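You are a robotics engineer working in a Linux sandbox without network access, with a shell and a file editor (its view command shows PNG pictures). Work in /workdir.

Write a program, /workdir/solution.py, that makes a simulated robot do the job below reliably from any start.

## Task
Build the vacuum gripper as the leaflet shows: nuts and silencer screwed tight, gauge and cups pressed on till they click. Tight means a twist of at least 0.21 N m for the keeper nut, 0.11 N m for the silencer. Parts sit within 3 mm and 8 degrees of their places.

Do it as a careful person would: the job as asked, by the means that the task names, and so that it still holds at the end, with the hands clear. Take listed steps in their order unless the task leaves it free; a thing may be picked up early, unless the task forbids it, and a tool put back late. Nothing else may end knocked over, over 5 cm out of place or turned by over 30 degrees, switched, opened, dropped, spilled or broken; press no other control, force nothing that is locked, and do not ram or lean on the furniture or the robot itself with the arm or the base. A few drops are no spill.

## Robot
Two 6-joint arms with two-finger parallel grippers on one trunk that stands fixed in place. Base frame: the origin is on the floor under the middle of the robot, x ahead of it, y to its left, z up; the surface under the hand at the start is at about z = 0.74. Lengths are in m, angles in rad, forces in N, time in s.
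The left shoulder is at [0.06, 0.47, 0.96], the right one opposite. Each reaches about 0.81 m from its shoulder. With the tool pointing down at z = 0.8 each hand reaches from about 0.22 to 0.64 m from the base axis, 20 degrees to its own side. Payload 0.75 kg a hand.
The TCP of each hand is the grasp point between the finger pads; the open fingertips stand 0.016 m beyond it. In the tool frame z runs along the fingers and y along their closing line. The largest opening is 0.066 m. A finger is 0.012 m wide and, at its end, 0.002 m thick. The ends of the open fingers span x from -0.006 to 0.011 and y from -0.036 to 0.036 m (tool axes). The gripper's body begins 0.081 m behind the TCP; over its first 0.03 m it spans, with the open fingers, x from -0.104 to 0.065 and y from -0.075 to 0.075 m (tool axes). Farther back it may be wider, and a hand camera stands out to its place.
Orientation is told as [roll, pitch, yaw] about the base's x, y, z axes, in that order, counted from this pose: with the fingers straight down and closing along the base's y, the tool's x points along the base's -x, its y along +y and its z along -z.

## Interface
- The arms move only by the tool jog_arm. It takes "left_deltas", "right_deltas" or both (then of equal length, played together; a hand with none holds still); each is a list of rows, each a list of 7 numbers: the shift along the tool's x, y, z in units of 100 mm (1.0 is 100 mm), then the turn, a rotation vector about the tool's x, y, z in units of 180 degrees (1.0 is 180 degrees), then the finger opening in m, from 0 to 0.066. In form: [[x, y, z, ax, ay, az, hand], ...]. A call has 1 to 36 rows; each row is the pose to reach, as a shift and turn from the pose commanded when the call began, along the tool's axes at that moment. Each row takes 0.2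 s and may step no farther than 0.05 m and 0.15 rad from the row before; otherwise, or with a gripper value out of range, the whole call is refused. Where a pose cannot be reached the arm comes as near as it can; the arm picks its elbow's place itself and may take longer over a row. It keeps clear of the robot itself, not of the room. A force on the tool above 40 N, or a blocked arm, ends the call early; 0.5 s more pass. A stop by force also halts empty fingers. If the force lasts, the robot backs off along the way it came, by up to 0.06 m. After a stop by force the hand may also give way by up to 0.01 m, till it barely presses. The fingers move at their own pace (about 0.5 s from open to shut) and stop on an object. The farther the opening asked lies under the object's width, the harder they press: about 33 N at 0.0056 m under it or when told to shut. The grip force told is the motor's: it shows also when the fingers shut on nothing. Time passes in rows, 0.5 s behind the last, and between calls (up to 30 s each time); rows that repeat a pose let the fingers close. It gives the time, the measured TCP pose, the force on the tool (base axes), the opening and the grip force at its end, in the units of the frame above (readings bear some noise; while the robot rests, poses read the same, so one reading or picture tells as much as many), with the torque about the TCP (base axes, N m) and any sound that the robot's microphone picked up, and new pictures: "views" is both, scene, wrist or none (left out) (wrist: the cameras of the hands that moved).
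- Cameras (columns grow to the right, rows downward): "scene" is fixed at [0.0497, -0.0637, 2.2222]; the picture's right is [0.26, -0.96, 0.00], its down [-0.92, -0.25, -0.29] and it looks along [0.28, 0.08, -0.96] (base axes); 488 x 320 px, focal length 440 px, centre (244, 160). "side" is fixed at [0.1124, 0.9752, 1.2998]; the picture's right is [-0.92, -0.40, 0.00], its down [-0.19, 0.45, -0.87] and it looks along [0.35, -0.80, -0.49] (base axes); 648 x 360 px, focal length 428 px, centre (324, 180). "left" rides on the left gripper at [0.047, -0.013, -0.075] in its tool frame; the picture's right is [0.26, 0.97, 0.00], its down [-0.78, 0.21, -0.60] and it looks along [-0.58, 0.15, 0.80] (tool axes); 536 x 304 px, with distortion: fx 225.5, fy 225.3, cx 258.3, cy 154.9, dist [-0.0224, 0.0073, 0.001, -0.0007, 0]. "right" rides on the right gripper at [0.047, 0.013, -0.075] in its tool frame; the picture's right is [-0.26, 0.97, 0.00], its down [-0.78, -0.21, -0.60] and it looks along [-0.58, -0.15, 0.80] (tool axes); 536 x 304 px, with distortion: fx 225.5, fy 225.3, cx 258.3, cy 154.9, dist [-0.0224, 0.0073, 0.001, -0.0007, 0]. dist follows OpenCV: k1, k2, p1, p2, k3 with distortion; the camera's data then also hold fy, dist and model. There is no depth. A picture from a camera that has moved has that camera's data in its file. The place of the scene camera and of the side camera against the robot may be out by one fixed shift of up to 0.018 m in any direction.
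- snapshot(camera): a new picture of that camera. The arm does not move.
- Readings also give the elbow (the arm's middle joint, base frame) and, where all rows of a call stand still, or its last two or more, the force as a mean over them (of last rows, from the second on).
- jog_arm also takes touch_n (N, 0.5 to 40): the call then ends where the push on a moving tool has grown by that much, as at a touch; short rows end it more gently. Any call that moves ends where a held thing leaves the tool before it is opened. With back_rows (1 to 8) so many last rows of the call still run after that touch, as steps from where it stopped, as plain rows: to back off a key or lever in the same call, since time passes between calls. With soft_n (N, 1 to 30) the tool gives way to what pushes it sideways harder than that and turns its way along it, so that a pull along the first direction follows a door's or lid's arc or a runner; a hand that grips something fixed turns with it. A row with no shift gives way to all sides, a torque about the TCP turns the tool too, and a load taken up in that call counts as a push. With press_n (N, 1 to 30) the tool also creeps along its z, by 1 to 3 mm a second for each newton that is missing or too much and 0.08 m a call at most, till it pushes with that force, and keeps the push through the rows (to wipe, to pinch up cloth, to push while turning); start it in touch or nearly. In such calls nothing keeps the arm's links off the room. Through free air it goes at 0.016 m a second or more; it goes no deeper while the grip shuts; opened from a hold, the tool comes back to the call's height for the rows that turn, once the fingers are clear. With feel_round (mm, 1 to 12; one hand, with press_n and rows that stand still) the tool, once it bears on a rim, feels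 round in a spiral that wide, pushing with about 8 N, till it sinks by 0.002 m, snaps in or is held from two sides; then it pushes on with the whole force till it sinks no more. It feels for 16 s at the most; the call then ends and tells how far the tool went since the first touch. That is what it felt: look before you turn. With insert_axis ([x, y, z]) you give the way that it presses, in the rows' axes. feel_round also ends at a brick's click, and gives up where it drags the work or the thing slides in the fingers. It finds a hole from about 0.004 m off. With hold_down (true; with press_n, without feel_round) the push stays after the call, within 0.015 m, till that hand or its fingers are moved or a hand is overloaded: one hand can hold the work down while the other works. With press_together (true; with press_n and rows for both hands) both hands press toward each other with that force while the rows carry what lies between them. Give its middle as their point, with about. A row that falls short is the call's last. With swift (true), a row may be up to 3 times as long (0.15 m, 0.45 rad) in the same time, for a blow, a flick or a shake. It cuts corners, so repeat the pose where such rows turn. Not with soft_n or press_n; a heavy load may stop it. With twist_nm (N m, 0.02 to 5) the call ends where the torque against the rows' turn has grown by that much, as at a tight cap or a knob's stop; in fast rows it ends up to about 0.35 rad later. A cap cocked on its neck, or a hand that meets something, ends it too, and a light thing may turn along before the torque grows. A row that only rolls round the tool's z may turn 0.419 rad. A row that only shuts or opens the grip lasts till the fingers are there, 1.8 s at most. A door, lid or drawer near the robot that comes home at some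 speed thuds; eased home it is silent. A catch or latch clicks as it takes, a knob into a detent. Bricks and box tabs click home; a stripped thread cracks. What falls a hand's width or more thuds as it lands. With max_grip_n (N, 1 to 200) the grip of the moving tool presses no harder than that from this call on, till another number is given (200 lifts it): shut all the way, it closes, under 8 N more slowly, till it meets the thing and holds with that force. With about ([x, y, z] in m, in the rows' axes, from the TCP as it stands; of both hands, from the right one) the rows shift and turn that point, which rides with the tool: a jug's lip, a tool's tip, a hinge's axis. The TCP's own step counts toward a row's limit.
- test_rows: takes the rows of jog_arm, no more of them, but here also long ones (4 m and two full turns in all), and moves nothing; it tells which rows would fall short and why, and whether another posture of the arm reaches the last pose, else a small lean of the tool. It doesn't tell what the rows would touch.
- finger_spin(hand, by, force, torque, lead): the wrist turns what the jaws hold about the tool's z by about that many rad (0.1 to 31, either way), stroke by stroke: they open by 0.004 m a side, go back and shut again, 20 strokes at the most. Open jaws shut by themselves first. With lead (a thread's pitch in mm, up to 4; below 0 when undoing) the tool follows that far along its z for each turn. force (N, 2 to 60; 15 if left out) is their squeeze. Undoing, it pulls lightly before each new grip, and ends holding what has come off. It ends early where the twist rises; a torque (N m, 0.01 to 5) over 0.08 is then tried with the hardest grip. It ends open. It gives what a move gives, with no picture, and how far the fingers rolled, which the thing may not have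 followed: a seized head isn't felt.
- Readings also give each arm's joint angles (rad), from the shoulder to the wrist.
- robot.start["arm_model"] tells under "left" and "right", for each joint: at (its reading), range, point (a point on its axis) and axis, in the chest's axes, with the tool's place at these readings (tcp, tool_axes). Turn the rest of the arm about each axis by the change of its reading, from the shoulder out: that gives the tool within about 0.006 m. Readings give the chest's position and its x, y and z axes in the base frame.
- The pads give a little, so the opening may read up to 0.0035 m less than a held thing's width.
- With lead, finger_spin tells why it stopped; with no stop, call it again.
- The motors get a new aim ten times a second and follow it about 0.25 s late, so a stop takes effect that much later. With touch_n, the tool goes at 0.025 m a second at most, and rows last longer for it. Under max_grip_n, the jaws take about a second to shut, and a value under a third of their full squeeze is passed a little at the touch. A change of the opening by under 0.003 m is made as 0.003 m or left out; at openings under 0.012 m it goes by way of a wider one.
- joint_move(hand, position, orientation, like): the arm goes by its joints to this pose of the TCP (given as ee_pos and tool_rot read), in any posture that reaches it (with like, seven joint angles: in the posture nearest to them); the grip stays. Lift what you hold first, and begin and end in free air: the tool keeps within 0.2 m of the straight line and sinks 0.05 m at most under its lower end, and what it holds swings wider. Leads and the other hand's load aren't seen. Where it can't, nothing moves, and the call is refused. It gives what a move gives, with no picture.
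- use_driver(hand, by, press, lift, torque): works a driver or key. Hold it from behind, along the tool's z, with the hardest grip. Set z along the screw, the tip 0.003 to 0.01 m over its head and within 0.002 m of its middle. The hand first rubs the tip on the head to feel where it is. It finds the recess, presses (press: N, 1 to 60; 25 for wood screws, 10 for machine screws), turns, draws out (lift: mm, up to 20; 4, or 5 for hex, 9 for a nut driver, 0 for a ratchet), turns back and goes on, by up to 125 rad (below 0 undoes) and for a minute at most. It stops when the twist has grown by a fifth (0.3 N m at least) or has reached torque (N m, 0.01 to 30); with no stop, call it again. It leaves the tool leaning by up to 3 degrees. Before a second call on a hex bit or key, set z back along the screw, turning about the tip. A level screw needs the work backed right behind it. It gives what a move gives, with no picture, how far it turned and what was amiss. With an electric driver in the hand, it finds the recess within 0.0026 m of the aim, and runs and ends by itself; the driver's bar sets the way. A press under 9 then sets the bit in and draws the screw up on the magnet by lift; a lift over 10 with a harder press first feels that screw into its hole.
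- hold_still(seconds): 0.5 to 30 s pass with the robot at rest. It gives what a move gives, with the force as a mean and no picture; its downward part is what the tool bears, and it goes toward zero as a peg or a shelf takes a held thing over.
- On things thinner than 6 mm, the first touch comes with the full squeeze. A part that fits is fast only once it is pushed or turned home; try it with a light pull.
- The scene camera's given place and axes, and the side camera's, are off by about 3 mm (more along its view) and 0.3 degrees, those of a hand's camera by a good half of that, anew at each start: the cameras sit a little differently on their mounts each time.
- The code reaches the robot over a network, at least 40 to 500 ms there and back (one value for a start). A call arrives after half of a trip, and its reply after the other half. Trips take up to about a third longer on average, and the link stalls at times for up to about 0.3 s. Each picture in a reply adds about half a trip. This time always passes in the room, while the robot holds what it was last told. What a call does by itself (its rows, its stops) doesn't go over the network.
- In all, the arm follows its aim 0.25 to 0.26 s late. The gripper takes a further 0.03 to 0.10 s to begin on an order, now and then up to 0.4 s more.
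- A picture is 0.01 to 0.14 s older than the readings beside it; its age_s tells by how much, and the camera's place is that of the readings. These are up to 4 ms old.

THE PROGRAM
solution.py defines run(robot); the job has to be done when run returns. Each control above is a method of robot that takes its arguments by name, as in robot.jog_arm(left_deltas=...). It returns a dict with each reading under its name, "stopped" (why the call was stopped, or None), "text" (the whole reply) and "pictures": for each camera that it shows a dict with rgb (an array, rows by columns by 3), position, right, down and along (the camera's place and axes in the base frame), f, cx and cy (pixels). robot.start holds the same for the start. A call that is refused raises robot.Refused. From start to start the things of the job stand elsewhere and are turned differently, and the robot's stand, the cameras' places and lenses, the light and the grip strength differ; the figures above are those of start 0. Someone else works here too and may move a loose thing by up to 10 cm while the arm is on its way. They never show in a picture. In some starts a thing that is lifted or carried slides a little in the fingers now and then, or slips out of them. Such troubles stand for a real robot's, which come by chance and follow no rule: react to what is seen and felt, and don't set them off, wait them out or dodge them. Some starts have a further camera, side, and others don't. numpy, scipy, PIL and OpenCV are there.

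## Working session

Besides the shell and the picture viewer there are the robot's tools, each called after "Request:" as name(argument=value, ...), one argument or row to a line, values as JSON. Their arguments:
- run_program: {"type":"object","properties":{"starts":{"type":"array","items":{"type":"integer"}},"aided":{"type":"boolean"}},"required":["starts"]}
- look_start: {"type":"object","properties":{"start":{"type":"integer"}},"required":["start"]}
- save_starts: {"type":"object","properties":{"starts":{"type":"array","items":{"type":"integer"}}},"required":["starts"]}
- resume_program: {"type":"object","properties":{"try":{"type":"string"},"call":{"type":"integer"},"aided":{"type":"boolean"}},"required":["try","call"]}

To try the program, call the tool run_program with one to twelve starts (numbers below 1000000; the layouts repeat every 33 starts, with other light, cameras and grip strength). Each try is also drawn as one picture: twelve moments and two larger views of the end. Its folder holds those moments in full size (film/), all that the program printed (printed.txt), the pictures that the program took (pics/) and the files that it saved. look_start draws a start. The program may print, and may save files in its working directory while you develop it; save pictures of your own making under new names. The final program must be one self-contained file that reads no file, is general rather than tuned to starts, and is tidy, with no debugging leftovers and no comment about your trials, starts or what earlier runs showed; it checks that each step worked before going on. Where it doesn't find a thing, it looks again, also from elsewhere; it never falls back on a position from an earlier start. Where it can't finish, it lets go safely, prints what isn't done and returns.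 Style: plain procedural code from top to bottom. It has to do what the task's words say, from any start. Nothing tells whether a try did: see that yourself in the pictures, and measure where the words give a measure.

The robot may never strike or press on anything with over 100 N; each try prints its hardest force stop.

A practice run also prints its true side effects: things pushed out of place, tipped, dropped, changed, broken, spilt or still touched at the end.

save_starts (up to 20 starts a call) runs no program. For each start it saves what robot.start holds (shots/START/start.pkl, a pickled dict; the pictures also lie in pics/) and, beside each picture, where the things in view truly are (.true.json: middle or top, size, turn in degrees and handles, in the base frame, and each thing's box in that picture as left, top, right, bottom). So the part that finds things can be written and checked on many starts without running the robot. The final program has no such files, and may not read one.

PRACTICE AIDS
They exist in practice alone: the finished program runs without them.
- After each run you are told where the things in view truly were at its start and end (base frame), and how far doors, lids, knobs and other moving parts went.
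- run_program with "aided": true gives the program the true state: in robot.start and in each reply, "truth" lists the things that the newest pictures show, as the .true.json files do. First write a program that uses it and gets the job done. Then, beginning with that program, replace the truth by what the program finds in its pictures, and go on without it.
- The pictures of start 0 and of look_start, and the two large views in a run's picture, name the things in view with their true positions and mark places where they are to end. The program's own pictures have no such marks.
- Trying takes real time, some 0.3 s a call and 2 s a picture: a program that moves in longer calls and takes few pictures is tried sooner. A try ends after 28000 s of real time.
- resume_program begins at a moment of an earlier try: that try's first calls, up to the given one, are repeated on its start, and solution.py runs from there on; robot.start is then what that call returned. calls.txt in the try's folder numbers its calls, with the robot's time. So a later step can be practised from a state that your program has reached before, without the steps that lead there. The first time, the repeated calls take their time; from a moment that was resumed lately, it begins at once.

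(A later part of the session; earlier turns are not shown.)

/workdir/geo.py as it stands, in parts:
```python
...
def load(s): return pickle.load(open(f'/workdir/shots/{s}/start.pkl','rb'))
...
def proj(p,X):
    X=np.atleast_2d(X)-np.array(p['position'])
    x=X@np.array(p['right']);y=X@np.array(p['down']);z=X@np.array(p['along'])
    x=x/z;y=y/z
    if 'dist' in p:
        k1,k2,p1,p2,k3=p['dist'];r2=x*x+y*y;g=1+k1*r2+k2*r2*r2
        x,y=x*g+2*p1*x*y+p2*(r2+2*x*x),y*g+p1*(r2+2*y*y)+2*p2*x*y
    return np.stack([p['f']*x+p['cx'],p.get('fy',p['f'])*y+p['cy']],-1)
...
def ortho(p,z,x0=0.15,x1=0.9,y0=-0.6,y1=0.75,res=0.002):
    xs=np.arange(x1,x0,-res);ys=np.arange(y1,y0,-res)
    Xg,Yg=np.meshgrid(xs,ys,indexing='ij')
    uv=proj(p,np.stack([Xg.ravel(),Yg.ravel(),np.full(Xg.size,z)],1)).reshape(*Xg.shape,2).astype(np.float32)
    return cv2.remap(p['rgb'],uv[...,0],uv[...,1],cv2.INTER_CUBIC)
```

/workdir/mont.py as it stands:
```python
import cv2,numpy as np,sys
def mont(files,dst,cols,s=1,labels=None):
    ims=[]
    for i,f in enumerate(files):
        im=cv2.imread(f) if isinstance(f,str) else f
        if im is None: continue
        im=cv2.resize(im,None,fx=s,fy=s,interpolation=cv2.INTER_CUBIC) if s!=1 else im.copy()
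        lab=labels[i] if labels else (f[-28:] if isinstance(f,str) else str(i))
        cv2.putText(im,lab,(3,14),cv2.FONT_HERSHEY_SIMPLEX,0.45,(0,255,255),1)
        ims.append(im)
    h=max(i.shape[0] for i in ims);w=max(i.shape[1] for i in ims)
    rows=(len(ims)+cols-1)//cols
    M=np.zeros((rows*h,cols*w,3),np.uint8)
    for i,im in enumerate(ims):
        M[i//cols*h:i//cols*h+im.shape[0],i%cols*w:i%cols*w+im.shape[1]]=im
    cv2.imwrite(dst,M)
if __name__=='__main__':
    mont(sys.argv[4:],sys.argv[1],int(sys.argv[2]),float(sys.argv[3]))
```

View /workdir/v/a.png

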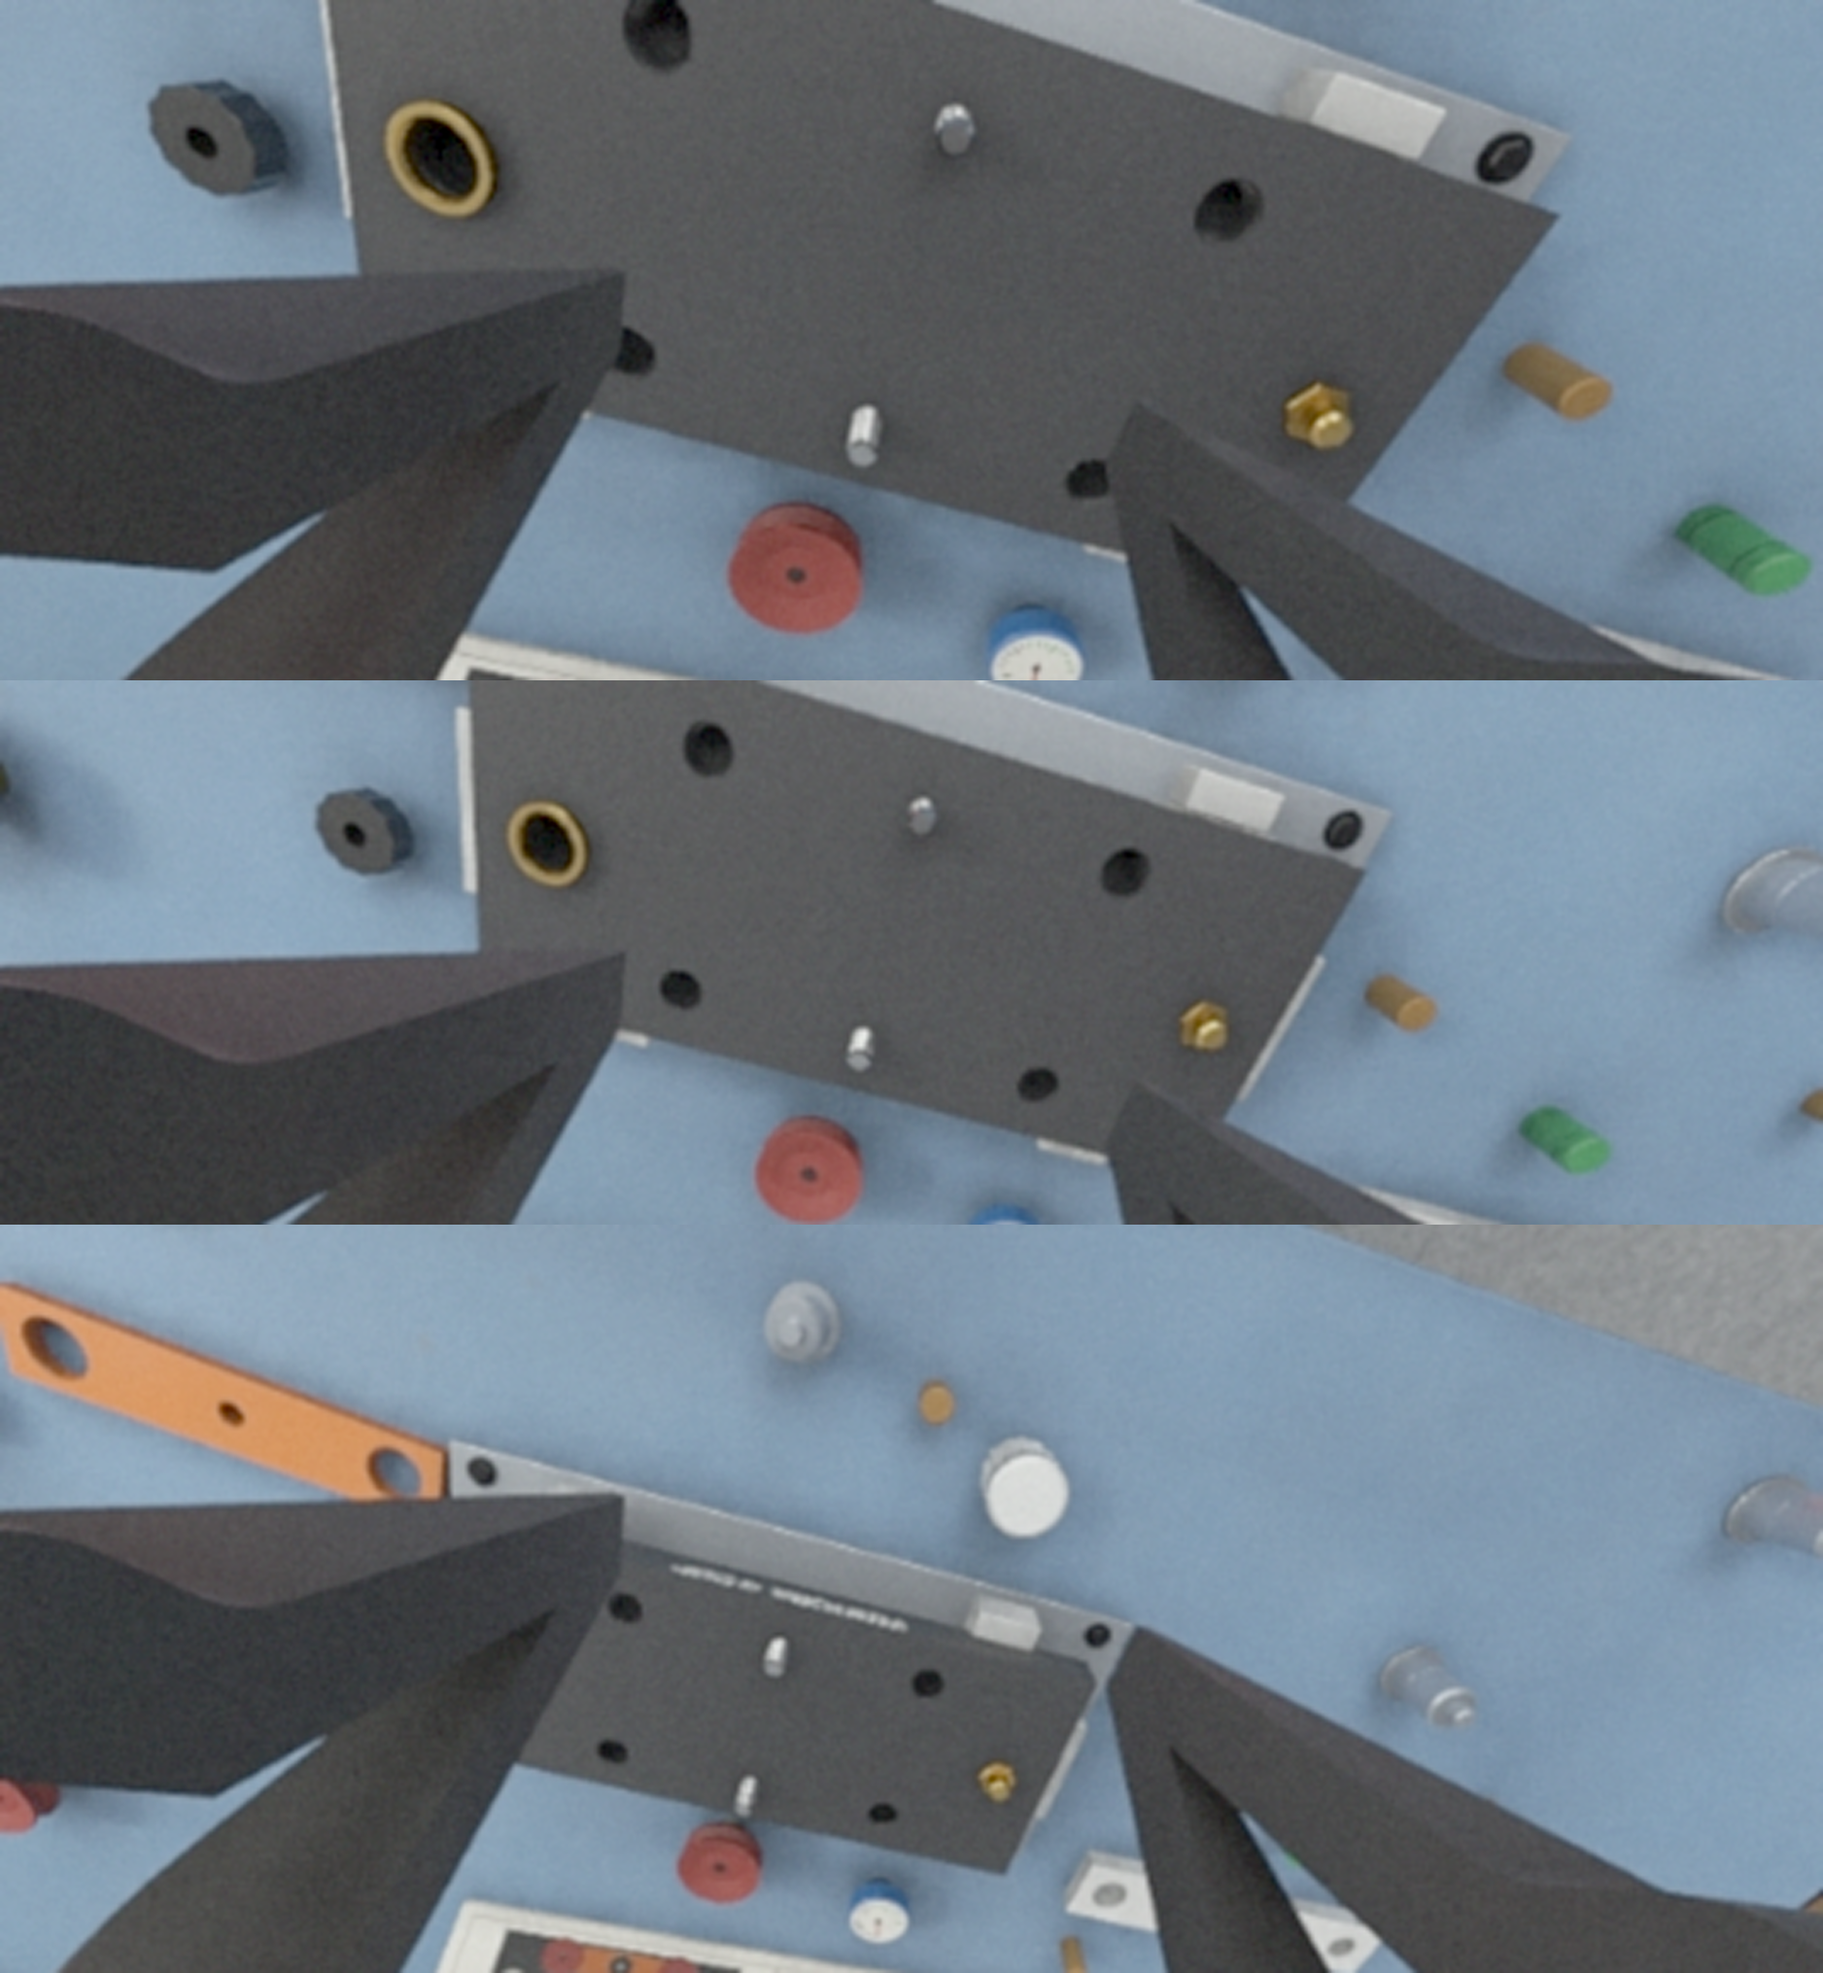

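```bash
cd /workdir; python3 - <<'E'
from geo import *
from scipy.optimize import least_squares
from scipy.spatial.transform import Rotation as Rot
np.set_printoptions(precision=4,suppress=True,linewidth=150)
L=pickle.load(open('runs/004_start0/log.pkl','rb'))
P=[e['r']['pictures']['left'] for e in L if e.get('h')=='left' and e['r'].get('pictures')]
cams=[P[1],P[0],L[0]['r']['pictures']['left']];off=[0,700,1260]
obs=[dict(ring=(447,160),NR=(666,33),NL=(1245,212),FL=(1104,485),sN=(968,140),sF=(875,461),nip=(1351,435),nut=(205,144),f1=(1607,403),cup=(806,582),cart=(1803,579),cNL=(1581,219),bNL=(1594,138),boltNL=(1526,159)),
dict(ring=(555,854),NR=(718,758),NL=(1141,884),FR=(690,1002),FL=(1052,1098),sN=(934,833),sF=(871,1076),nip=(1227,1048),nut=(359,845),f1=(1436,1027),cup=(820,1190),cart=(1609,1169),cNL=(1384,883),bNL=(1412,822),boltNL=(1361,841)),
dict(NR=(633,1629),NL=(940,1706),FR=(620,1775),FL=(894,1838),sN=(784,1692),sF=(754,1833),nip=(1013,1812),cup=(729,1893),f2=(949,1424),s1=(803,1350),s2=(1484,1736),cFL=(1020,1899),bNL=(1149,1647),bNR=(455,1460),boltNL=(1112,1657),boltNR=(488,1491),bar=(235,1433))]
names='x y z hx hy sh ry rh ny nh px py bx by bz ox oy oz cz'.split()
g0=[.49,.1,.775,.042,.069,.025,.118,.003,.118,.02,.065,.145,.08,.16,.745,.07,.15,.748,.77]
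def pts(g):
    x,y,z,hx,hy,sh,ry,rh,ny,nh,px,py,bx,by,bz,ox,oy,oz,cz=g
    return dict(ring=(x,y-ry,z+rh),NR=(x-hx,y-hy,z),NL=(x-hx,y+hy,z),FR=(x+hx,y-hy,z),FL=(x+hx,y+hy,z),sN=(x-hx,y,z+sh),sF=(x+hx,y,z+sh),nip=(x,y+ny,z+nh),nut=(.508,-.102,.761),f1=(.464,.302,.77),cup=(.6,.092,cz),cart=(.497,.405,.772),
    cNL=(x-px,y+py,z),cFL=(x+px,y+py,z),bNL=(x-bx,y+by,bz),bNR=(x-bx,y-by,bz),boltNL=(x-ox,y+oy,oz),boltNR=(x-ox,y-oy,oz),f2=(.332,.14,.77),s1=(.319,.08,.79),s2=(.392,.415,.79),bar=(.418,-.158,.75))
def cam(c,d):
    R=Rot.from_rotvec(d[3:]);c=dict(c);c['position']=c['position']+d[:3]
    for k in('right','down','along'):c[k]=R.apply(c[k])
    return c
def res(v):
    X=pts(v[18:]);o=[]
    for i in range(3):
        c=cam(cams[i],v[6*i:6*i+6])
        for k,(a,b) in obs[i].items():
            o+=list(proj(c,X[k])[0]-[(a/.98507+.5)/3.5-.5,(b/.98507-off[i]+.5)/3.5-.5])
    return np.array(o)
r=least_squares(res,np.r_[np.zeros(18),g0],x_scale=0.01)
print(np.std(r.fun),np.abs(r.fun).max());print(r.x[:18].reshape(3,6));print(dict(zip(names,r.x[18:].round(4).tolist())))
E
```

```text
0.262716745893957 0.888815690908217
[[-0.0002  0.0029  0.0034 -0.0576  0.0223  0.0064]
 [-0.001   0.0036  0.0032 -0.0561  0.0234 -0.0053]
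 [ 0.0032  0.0009  0.0067 -0.0518  0.047   0.0032]]
{'x': 0.4842, 'y': 0.0999, 'z': 0.7881, 'hx': 0.0396, 'hy': 0.0694, 'sh': 0.0221, 'ry': 0.1173, 'rh': 0.0037, 'ny': 0.1173, 'nh': 0.013, 'px': 0.0605, 'py': 0.1443, 'bx': 0.0786, 'by': 0.1652, 'bz': 0.7463, 'ox': 0.0691, 'oy': 0.15, 'oz': 0.7488, 'cz': 0.7723}
```

```bash
cd /workdir; mkdir -p src; cat > src/a_base.py <<'E'
import math

import cv2
import numpy as np
from scipy.spatial.transform import Rotation

UP = np.array([0.0, 0.0, 1.0])
DOWN = np.diag([-1.0, 1.0, -1.0])
JOINTS = [0, 1, 3, 4, 5, 6]
TABLE = 0.74

world = {}


# ---------------------------------------------------------------- geometry

def unit(v):
    return v / (np.linalg.norm(v, axis=-1, keepdims=True) + 1e-12)


def turn(vector):
    return cv2.Rodrigues(np.asarray(vector, float))[0]


def turn_vector(R):
    return Rotation.from_matrix(R).as_rotvec()


def about_y(a):
    c, s = math.cos(a), math.sin(a)
    return np.array([[c, 0, s], [0, 1, 0], [-s, 0, c]])


def about_z(a):
    c, s = math.cos(a), math.sin(a)
    return np.array([[c, -s, 0], [s, c, 0], [0, 0, 1]])


def pose(p, R=np.eye(3)):
    T = np.eye(4)
    T[:3, :3], T[:3, 3] = R, p
    return T


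def inverse(T):
    return pose(-T[:3, :3].T @ T[:3, 3], T[:3, :3].T)


def apply(T, points):
    return np.asarray(points) @ T[:3, :3].T + T[:3, 3]


def shifted(T, d):
    return pose(T[:3, 3] + d, T[:3, :3])


def nudged(T, d, centre):
    """T shifted by d[:3] and turned by d[3:] about centre."""
    R = turn(d[3:])
    return pose(R @ (T[:3, 3] - centre) + centre + d[:3], R @ T[:3, :3])


def between(A, B, s):
    R = A[:3, :3] @ turn(s * turn_vector(A[:3, :3].T @ B[:3, :3]))
    return pose(A[:3, 3] + s * (B[:3, 3] - A[:3, 3]), R)


def apart(A, B):
    return np.linalg.norm(A[:3, 3] - B[:3, 3]), np.linalg.norm(turn_vector(A[:3, :3].T @ B[:3, :3]))


def wrap(a):
    return (a + math.pi) % (2 * math.pi) - math.pi


def hand_axes(heading, lean):
    """Fingers closing level and leaning by lean from straight down toward heading."""
    return about_z(heading) @ about_y(-lean) @ DOWN


# -------------------------------------------------------------- kinematics

def make_arm(name, start):
    model = start["arm_model"][name]
    points = np.array(model["point"]) + np.round(start["chest position"], 3)
    at = np.array(model["at"])[JOINTS]
    sign = float(np.sign(model["axis"][0][2]))
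    upper = (about_z(sign * at[0]) @ about_y(at[1])).T @ (points[3] - points[1])
    arm = {
        "name": name, "sign": sign, "shoulder": points[1], "upper": upper * [1, 0, 1],
        "fore": np.linalg.norm(points[5] - points[3]),
        "tool": np.linalg.norm(np.array(model["tcp"]) - model["point"][5]),
        "range": np.array(model["range"])[JOINTS],
        "q": at, "way": np.zeros(6), "command": at.copy(), "grip": OPEN, "held": None,
    }
    picture = start["pictures"][name]
    arm["mount"] = inverse(read_pose(arm, start)) @ camera_pose(picture)
    return arm


def read_pose(arm, reply):
    R = Rotation.from_euler("xyz", reply[arm["name"] + "_tool_rot"]).as_matrix() @ DOWN
    return pose(reply[arm["name"] + "_ee_pos"], R)


def camera_pose(picture):
    axes = np.array([picture["right"], picture["down"], picture["along"]], float).T
    return pose(picture["position"], Rotation.from_matrix(axes).as_matrix())


def chain(arm, q):
    """The tool's pose and each joint's axis and a point on it."""
    s = arm["sign"]
    R0 = about_z(s * q[0])
    elbow = arm["shoulder"] + R0 @ about_y(q[1]) @ arm["upper"]
    R2 = R0 @ about_y(q[1] + q[2])
    wrist = elbow + arm["fore"] * R2[:, 2]
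    R4 = R2 @ about_z(s * q[3]) @ about_y(q[4])
    R = R4 @ about_z(s * q[5])
    axes = np.array([s * UP, R0[:, 1], R0[:, 1], s * R2[:, 2], R4[:, 1], s * R[:, 2]])
    points = np.array([arm["shoulder"], arm["shoulder"], elbow, wrist, wrist, wrist])
    return pose(wrist + arm["tool"] * R[:, 2], R), axes, points


def forward(arm, q):
    return chain(arm, q)[0]


def jacobian(arm, q, point=None):
    T, axes, points = chain(arm, q)
    return np.vstack([np.cross(axes, (T[:3, 3] if point is None else point) - points).T, axes.T])


def solve(arm, T):
    """The joint angles (elbow up, wrist bent down) that give the tool's pose T, or None."""
    s = arm["sign"]
    x, y, z = T[:3, 3] - arm["tool"] * T[:3, 2] - arm["shoulder"]
    a, b = math.hypot(arm["upper"][0], arm["upper"][2]), arm["fore"]
    crank = math.atan2(arm["upper"][0], arm["upper"][2])
    c = (x * x + y * y + z * z - a * a - b * b) / (2 * a * b)
    if abs(c) > 1:
        return None
    bend = math.acos(c)
    waist = math.atan2(y, x)
    shoulder = math.atan2(math.hypot(x, y), z) - math.atan2(b * math.sin(bend), a + b * c) - crank
    W = (about_z(waist) @ about_y(shoulder + bend + crank)).T @ T[:3, :3]
    return np.array([s * waist, shoulder, bend + crank, s * math.atan2(W[1, 2], W[0, 2]),
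                     math.acos(min(1.0, max(-1.0, W[2, 2]))), s * math.atan2(W[2, 1], -W[2, 0])])


OPEN = 0.066
E
cat > build.py <<'E'
import glob,sys
def build(dst='/workdir/core.py'):
    s='\n\n'.join(open(f).read().rstrip('\n')+'\n' for f in sorted(glob.glob('/workdir/src/*.py')))
    open(dst,'w').write(s)
if __name__=='__main__': build(*sys.argv[1:])
E
python3 build.py; cat > dev1.py <<'E'
from core import *
import pickle,time
LOG=[]
def jog(robot,arms,goals,views=None,tag='',rest=2,grip=None):
    """joint-space straight moves without compensation"""
    n=1
    for a,q in zip(arms,goals):
        for n1 in range(1,200):
            Ts=[forward(a,a['command']+(q-a['command'])*k/n1) for k in range(n1+1)]
            d=np.array([apart(A,B) for A,B in zip(Ts,Ts[1:])]).max(0)
            if d[0]<0.04 and d[1]<0.14: break
        n=max(n,n1)
    paths=[[a['command']+(q-a['command'])*min(k,n)/n for k in range(1,n+1+rest)] for a,q in zip(arms,goals)]
    q0=[a['command'].copy() for a in arms]
    for i in range(0,n+rest,36):
        kw={}
        for a,path in zip(arms,paths):
            if grip is not None: a['grip']=grip
            I=inverse(forward(a,a['command']))
            rows=[]
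            for q in path[i:i+36]:
                D=I@forward(a,q);rows.append([*map(float,D[:3,3]*10),*map(float,turn_vector(D[:3,:3])/np.pi),a['grip']])
            kw[a['name']+'_deltas']=rows;a['command']=path[i:i+36][-1]
        if views and i+36>=n+rest: kw['views']=views
        r=robot.jog_arm(**kw)
    LOG.append(dict(tag=tag,r=r,cmd={a['name']:a['command'] for a in arms},q0={a['name']:q for a,q in zip(arms,q0)}))
    return r
def project(p,X):
    import geo
    return geo.proj(p,X)
def find_plate(p):
    import geo
    im=geo.ortho(p,0.788,0.25,0.7,-0.4,0.45,0.002).astype(np.float32).mean(2)
    im=np.log(im+10)
    t=np.zeros((80,165),np.float32);t[10:70,10:155]=-1
    R=cv2.matchTemplate(im,t-t.mean(),cv2.TM_CCOEFF_NORMED)
    _,v,_,(c,r)=cv2.minMaxLoc(R)
    return np.array([0.7-(r+39.5)*0.002,0.45-(c+82)*0.002,0.788]),v
def ok(a,T,q4=0.35):
    q=solve(a,T)
    return q if q is not None and q[2]>0.6 and q[4]>q4 and abs(q[3])<1.5 and abs(q[5])<2.6 and q[2]<2.9 else None
def collect(robot,seed=0,nplate=14):
    st=robot.start;LOG.append(dict(tag='start',r=st))
    rng=np.random.default_rng(int(st['left_ee_pos'][0]*1e4))
    A=[make_arm(h,st) for h in('left','right')]
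    try:
        park=[np.array([-1.2,-0.45,2.0,0,1.59,0.0]) for a in A]
        jog(robot,A,park,tag='park')
        r=robot.snapshot(camera='scene');LOG.append(dict(tag='scene',r=r))
        c,v=find_plate(r['pictures']['scene']);LOG[-1]['plate']=c
        for w,rr in [(-0.45,0.25),(0.15,0.25),(0.7,0.28),(0.55,0.48),(0.1,0.48),(-0.35,0.48)]:
            g=[solve(a,pose(a['shoulder']+[rr*np.cos(w),a['sign']*rr*np.sin(w),0.03],hand_axes(a['sign']*w,-0.15))) for a in A]
            jog(robot,A,g,views='wrist',tag='survey')
        jog(robot,A,park,tag='park')
        for a,pk in zip(A,park):
            def hover(T,tag):
                q=ok(a,T)
                cur=forward(a,a['command'])
                if apart(cur,T)[0]>0.12 or apart(cur,T)[1]>0.7:
                    for U in (cur,T):
                        for dz in (0.97,0.94,0.91):
                            qq=ok(a,shifted(U,UP*max(0,dz-U[2,3])),0.2)
                            if qq is not None: jog(robot,[a],[qq],tag='via',rest=0);break
                jog(robot,[a],[q],views='wrist',tag=tag,grip=float(rng.choice([0.066,0.066,0.04,0.025,0.014])))
            n=0
            for k in range(3000):
                p=c+[rng.uniform(-0.08,0.04),rng.uniform(-0.12,0.12),rng.uniform(0.065,0.15)]
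                d=p-a['shoulder'];T=pose(p,hand_axes(np.arctan2(d[1],d[0])+rng.uniform(-1.2,1.2),rng.uniform(-0.1,0.65)))
                if ok(a,T) is None or apply(T,[-0.104,0,-0.081])[0]>0.66: continue
                hover(T,'plate');n+=1
                if n>=nplate: break
            things=[t for t in st.get('truth',[])]
            mine=[t for t in things if np.hypot(*(t['centre']-a['shoulder'])[:2])<0.62]
            seen=set()
            for i in rng.permutation(len(mine)):
                t=mine[i]
                if t['name'] in seen: continue
                for k in range(300):
                    p=np.array(t['centre']);p[2]=max(0.805,t['foot_top_z'][1]+0.04)
                    d=p-a['shoulder'];T=pose(p,hand_axes(np.arctan2(d[1],d[0])+rng.uniform(-0.8,0.8),rng.uniform(0,0.5)))
                    if abs(p[0]-c[0])<0.15 and abs(p[1]-c[1])<0.24: T[2,3]=0.85
                    if ok(a,T) is None or apply(T,[-0.104,0,-0.081])[0]>0.68: continue
                    hover(T,t['name']);seen.add(t['name']);break
            cur=forward(a,a['command']);qq=ok(a,shifted(cur,UP*0.08),0.1)
            if qq is not None: jog(robot,[a],[qq],tag='via',rest=0,grip=0.066)
            jog(robot,[a],[pk],tag='park',grip=0.066)
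    finally:
        pickle.dump(LOG,open('log.pkl','wb'))
E
python3 - <<'E'
from dev1 import *
import geo
np.set_printoptions(precision=4,suppress=True,linewidth=150)
for s in (0,5):
    st=geo.load(s)
    for h in('left','right'):
        a=make_arm(h,st);print(a['upper'],a['fore'],a['tool'],a['shoulder'],np.array(apart(forward(a,a['q']),read_pose(a,st))),solve(a,forward(a,a['q']))-a['q'],a['mount'][:3,3],turn_vector(a['mount'][:3,:3]))
    print(forward(a,np.array([-1.2,-0.45,2.0,0,1.59,0.0]))[:3,3])
print([find_plate(geo.load(s)['pictures']['scene']) for s in (1,2,4,5)])
E
cat > solution.py <<'E'
import sys; sys.path.insert(0,'/workdir')
import dev1
def run(robot): dev1.collect(robot)
E
```

```text
[ 0.0596 -0.      0.3   ] 0.3000499458423547 0.19971725013127933 [0.06 0.47 0.96] [0.0002 0.0015] [-0. -0. -0. -0.  0.  0.] [ 0.0466 -0.0126 -0.0755] [-0.5425 -0.4216  1.2662]
[ 0.0596 -0.      0.3   ] 0.3000149829591849 0.19971286888931317 [ 0.06 -0.47  0.96] [0.0002 0.0012] [ 0.  0. -0. -0.  0. -0.] [ 0.0468  0.0122 -0.0755] [-0.4465 -0.5851  1.7624]
[ 0.1409 -0.6782  1.0626]
[ 0.0596 -0.      0.3   ] 0.30002818200962383 0.1998213452061616 [0.06 0.47 0.96] [0.0004 0.002 ] [ 0.  0. -0. -0.  0.  0.] [ 0.0477 -0.0128 -0.0752] [-0.5436 -0.4199  1.2654]
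[ 0.0596 -0.      0.3001] 0.2999730321212225 0.19971452125471495 [ 0.06 -0.47  0.96] [0.0003 0.0011] [0. 0. 0. 0. 0. 0.] [ 0.0474  0.0132 -0.0756] [-0.4484 -0.5837  1.7597]
[ 0.1409 -0.6782  1.0626]
[(array([0.491, 0.156, 0.788]), 0.6135324239730835), (array([0.495, 0.014, 0.788]), 0.589510977268219), (array([0.529, 0.012, 0.788]), 0.5614497065544128), (array([0.483, 0.004, 0.788]), 0.6276593804359436)]
```

Request:
run_program(
  starts=[0,4,12],
  aided=true,
)

```text
start 0: the program ran to its end; ended at 204 s after 88 calls; force stops 0; side effects: none; picture: runs/007_start0/film.png
truly, at the start (base frame, m): bronze filter middle [0.628, 0.326, 0.755], turned 137.0 degrees; cup stem middle [0.276, 0.515, 0.765], turned -95.0 degrees; bronze filter middle [0.464, 0.302, 0.755], turned -126.0 degrees; cup stem middle [0.57, 0.592, 0.765], turned 141.0 degrees; bronze filter middle [0.332, 0.14, 0.755], turned -10.0 degrees; cup stem middle [0.392, 0.415, 0.765], turned -36.0 degrees; bronze filter middle [0.456, 0.509, 0.755], turned -3.0 degrees; cup stem middle [0.319, 0.08, 0.765], turned 104.0 degrees; keeper bar middle [0.418, -0.158, 0.745], turned 83.0 degrees; keeper bar middle [0.315, -0.249, 0.745], turned 85.0 degrees; ejector cartridge middle [0.497, 0.405, 0.756], turned 8.0 degrees; bellows cup middle [0.6, 0.092, 0.758], turned -62.0 degrees; bellows cup middle [0.667, -0.318, 0.758], turned 82.0 degrees; bellows cup middle [0.38, -0.397, 0.758], turned 1.0 degrees; bellows cup middle [0.527, -0.261, 0.758], turned -42.0 degrees; keeper nut middle [0.508, -0.102, 0.75], turned 4.0 degrees
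truly, at the end (base frame, m): bronze filter middle [0.628, 0.326, 0.755], turned 137.0 degrees; cup stem middle [0.276, 0.515, 0.765], turned -95.0 degrees; bronze filter middle [0.464, 0.302, 0.755], turned -126.0 degrees; cup stem middle [0.57, 0.592, 0.765], turned 141.0 degrees; bronze filter middle [0.332, 0.14, 0.755], turned -10.0 degrees; cup stem middle [0.392, 0.415, 0.765], turned -36.0 degrees; bronze filter middle [0.456, 0.509, 0.755], turned -3.0 degrees; cup stem middle [0.319, 0.08, 0.765], turned 104.0 degrees; keeper bar middle [0.418, -0.158, 0.745], turned 83.0 degrees; keeper bar middle [0.315, -0.249, 0.745], turned 85.0 degrees; ejector cartridge middle [0.497, 0.405, 0.756], turned 8.0 degrees; bellows cup middle [0.6, 0.092, 0.758], turned -62.0 degrees; bellows cup middle [0.667, -0.318, 0.758], turned 82.0 degrees; bellows cup middle [0.38, -0.397, 0.758], turned 1.0 degrees; bellows cup middle [0.527, -0.261, 0.758], turned -42.0 degrees; keeper nut middle [0.508, -0.102, 0.75], turned 4.0 degrees

start 4: the program ran to its end; ended at 201 s after 92 calls; force stops 0; side effects: none; picture: runs/007_start4/film.png
truly, at the start (base frame, m): bronze filter middle [0.374, 0.07, 0.755], turned 49.0 degrees; cup stem middle [0.45, 0.368, 0.765], turned -172.0 degrees; bronze filter middle [0.486, 0.223, 0.755], turned -84.0 degrees; cup stem middle [0.51, 0.449, 0.765], turned -121.0 degrees; bronze filter middle [0.331, 0.186, 0.755], turned 26.0 degrees; cup stem middle [0.609, -0.005, 0.765], turned 114.0 degrees; bronze filter middle [0.282, 0.147, 0.755], turned 94.0 degrees; cup stem middle [0.293, 0.075, 0.765], turned -118.0 degrees; keeper bar middle [0.435, -0.431, 0.745], turned 116.0 degrees; keeper bar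 middle [0.339, -0.349, 0.745], turned 94.0 degrees; ejector cartridge middle [0.413, 0.233, 0.756], turned -60.0 degrees; bellows cup middle [0.494, -0.271, 0.758], turned 166.0 degrees; bellows cup middle [0.667, -0.378, 0.758], turned 129.0 degrees; bellows cup middle [0.603, -0.095, 0.758], turned 57.0 degrees; bellows cup middle [0.304, -0.101, 0.758], turned 1.0 degrees; keeper nut middle [0.587, -0.309, 0.75], turned 5.0 degrees
truly, at the end (base frame, m): bronze filter middle [0.374, 0.07, 0.755], turned 49.0 degrees; cup stem middle [0.45, 0.368, 0.765], turned -172.0 degrees; bronze filter middle [0.486, 0.223, 0.755], turned -84.0 degrees; cup stem middle [0.51, 0.449, 0.765], turned -121.0 degrees; bronze filter middle [0.331, 0.186, 0.755], turned 26.0 degrees; cup stem middle [0.609, -0.005, 0.765], turned 114.0 degrees; bronze filter middle [0.282, 0.147, 0.755], turned 94.0 degrees; cup stem middle [0.293, 0.075, 0.765], turned -118.0 degrees; keeper bar middle [0.435, -0.431, 0.745], turned 116.0 degrees; keeper bar middle [0.339, -0.349, 0.745], turned 94.0 degrees; ejector cartridge middle [0.413, 0.233, 0.756], turned -60.0 degrees; bellows cup middle [0.494, -0.271, 0.758], turned 166.0 degrees; bellows cup middle [0.667, -0.378, 0.758], turned 129.0 degrees; bellows cup middle [0.603, -0.095, 0.758], turned 57.0 degrees; bellows cup middle [0.304, -0.101, 0.758], turned 1.0 degrees; keeper nut middle [0.587, -0.309, 0.75], turned 5.0 degrees

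start 12: the program ran to its end; ended at 252 s after 114 calls; force stops 0; side effects: none; picture: runs/007_start12/film.png
truly, at the start (base frame, m): bronze filter middle [0.505, 0.286, 0.755], turned -66.0 degrees; cup stem middle [0.285, 0.245, 0.765], turned -120.0 degrees; bronze filter middle [0.461, 0.391, 0.759], turned 18.0 degrees; cup stem middle [0.495, 0.019, 0.765], turned -77.0 degrees; bronze filter middle [0.524, 0.107, 0.755], turned -83.0 degrees; cup stem middle [0.196, 0.121, 0.765], turned 62.0 degrees; bronze filter middle [0.546, 0.498, 0.755], turned -67.0 degrees; cup stem middle [0.599, 0.266, 0.765], turned 73.0 degrees; keeper bar middle [0.368, -0.307, 0.745], turned 75.0 degrees; keeper bar middle [0.218, -0.239, 0.745], turned -99.0 degrees; ejector cartridge middle [0.194, 0.185, 0.756], turned -25.0 degrees; bellows cup middle [0.535, -0.395, 0.758], turned 112.0 degrees; bellows cup middle [0.451, -0.274, 0.758], turned -175.0 degrees; bellows cup middle [0.22, -0.032, 0.758], turned 87.0 degrees; bellows cup middle [0.446, -0.524, 0.758], turned -9.0 degrees; keeper nut middle [0.512, -0.098, 0.75], turned 174.0 degrees
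truly, at the end (base frame, m): bronze filter middle [0.505, 0.286, 0.755], turned -66.0 degrees; cup stem middle [0.285, 0.245, 0.765], turned -120.0 degrees; bronze filter middle [0.461, 0.391, 0.759], turned 18.0 degrees; cup stem middle [0.495, 0.019, 0.765], turned -77.0 degrees; bronze filter middle [0.524, 0.107, 0.755], turned -83.0 degrees; cup stem middle [0.196, 0.121, 0.765], turned 62.0 degrees; bronze filter middle [0.546, 0.498, 0.755], turned -67.0 degrees; cup stem middle [0.599, 0.266, 0.765], turned 73.0 degrees; keeper bar middle [0.368, -0.307, 0.745], turned 75.0 degrees; keeper bar middle [0.218, -0.239, 0.745], turned -99.0 degrees; ejector cartridge middle [0.194, 0.185, 0.756], turned -25.0 degrees; bellows cup middle [0.535, -0.395, 0.758], turned 112.0 degrees; bellows cup middle [0.451, -0.274, 0.758], turned -175.0 degrees; bellows cup middle [0.22, -0.032, 0.758], turned 87.0 degrees; bellows cup middle [0.446, -0.524, 0.758], turned -9.0 degrees; keeper nut middle [0.512, -0.098, 0.75], turned 174.0 degrees
```

```bash
cd /workdir; ls runs; cat runs/007_start0/printed.txt | tail; wc -l runs/007*/calls.txt; ls -l --time-style=full-iso runs/007*/log.pkl runs/007*/solution.py
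```

```text
003_start0
004_start0
005_start0
005_start1
006_start0
007_start0
007_start12
007_start4
  88 runs/007_start0/calls.txt
 114 runs/007_start12/calls.txt
  92 runs/007_start4/calls.txt
 294 total
-rw-r--r-- 1 agent agent 26003491 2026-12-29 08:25:33.240452070 +0000 runs/007_start0/log.pkl
-rw-r--r-- 1 agent agent       90 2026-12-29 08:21:56.029312330 +0000 runs/007_start0/solution.py
-rw-r--r-- 1 agent agent 26607562 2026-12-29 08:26:34.352449325 +0000 runs/007_start12/log.pkl
-rw-r--r-- 1 agent agent       90 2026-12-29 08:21:55.074852751 +0000 runs/007_start12/solution.py
-rw-r--r-- 1 agent agent 26020592 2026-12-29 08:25:29.496452238 +0000 runs/007_start4/log.pkl
-rw-r--r-- 1 agent agent       90 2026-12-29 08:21:55.134013584 +0000 runs/007_start4/solution.py
```

```bash
cd /workdir; python3 - <<'E'
import pickle,cv2,numpy as np
from mont import mont
L=pickle.load(open('runs/007_start4/log.pkl','rb'))
ims=[];lab=[]
for e in L:
    if e['tag'] in('scene','survey'):
        for c,p in e['r']['pictures'].items(): ims.append(p['rgb'][...,::-1]);lab.append(e['tag']+c)
mont(ims[:13],'v/a.png',4,0.9,lab)
ims=[];lab=[]
for s in (0,4,12):
  for e in pickle.load(open(f'runs/007_start{s}/log.pkl','rb')):
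    if ' ' in e['tag']:
        for c,p in e['r']['pictures'].items(): ims.append(p['rgb'][:190,150:380,::-1]);lab.append(e['tag']+c)
mont(ims,'v/b.png',5,1.7,lab)
E
```

```text
(no output)
```

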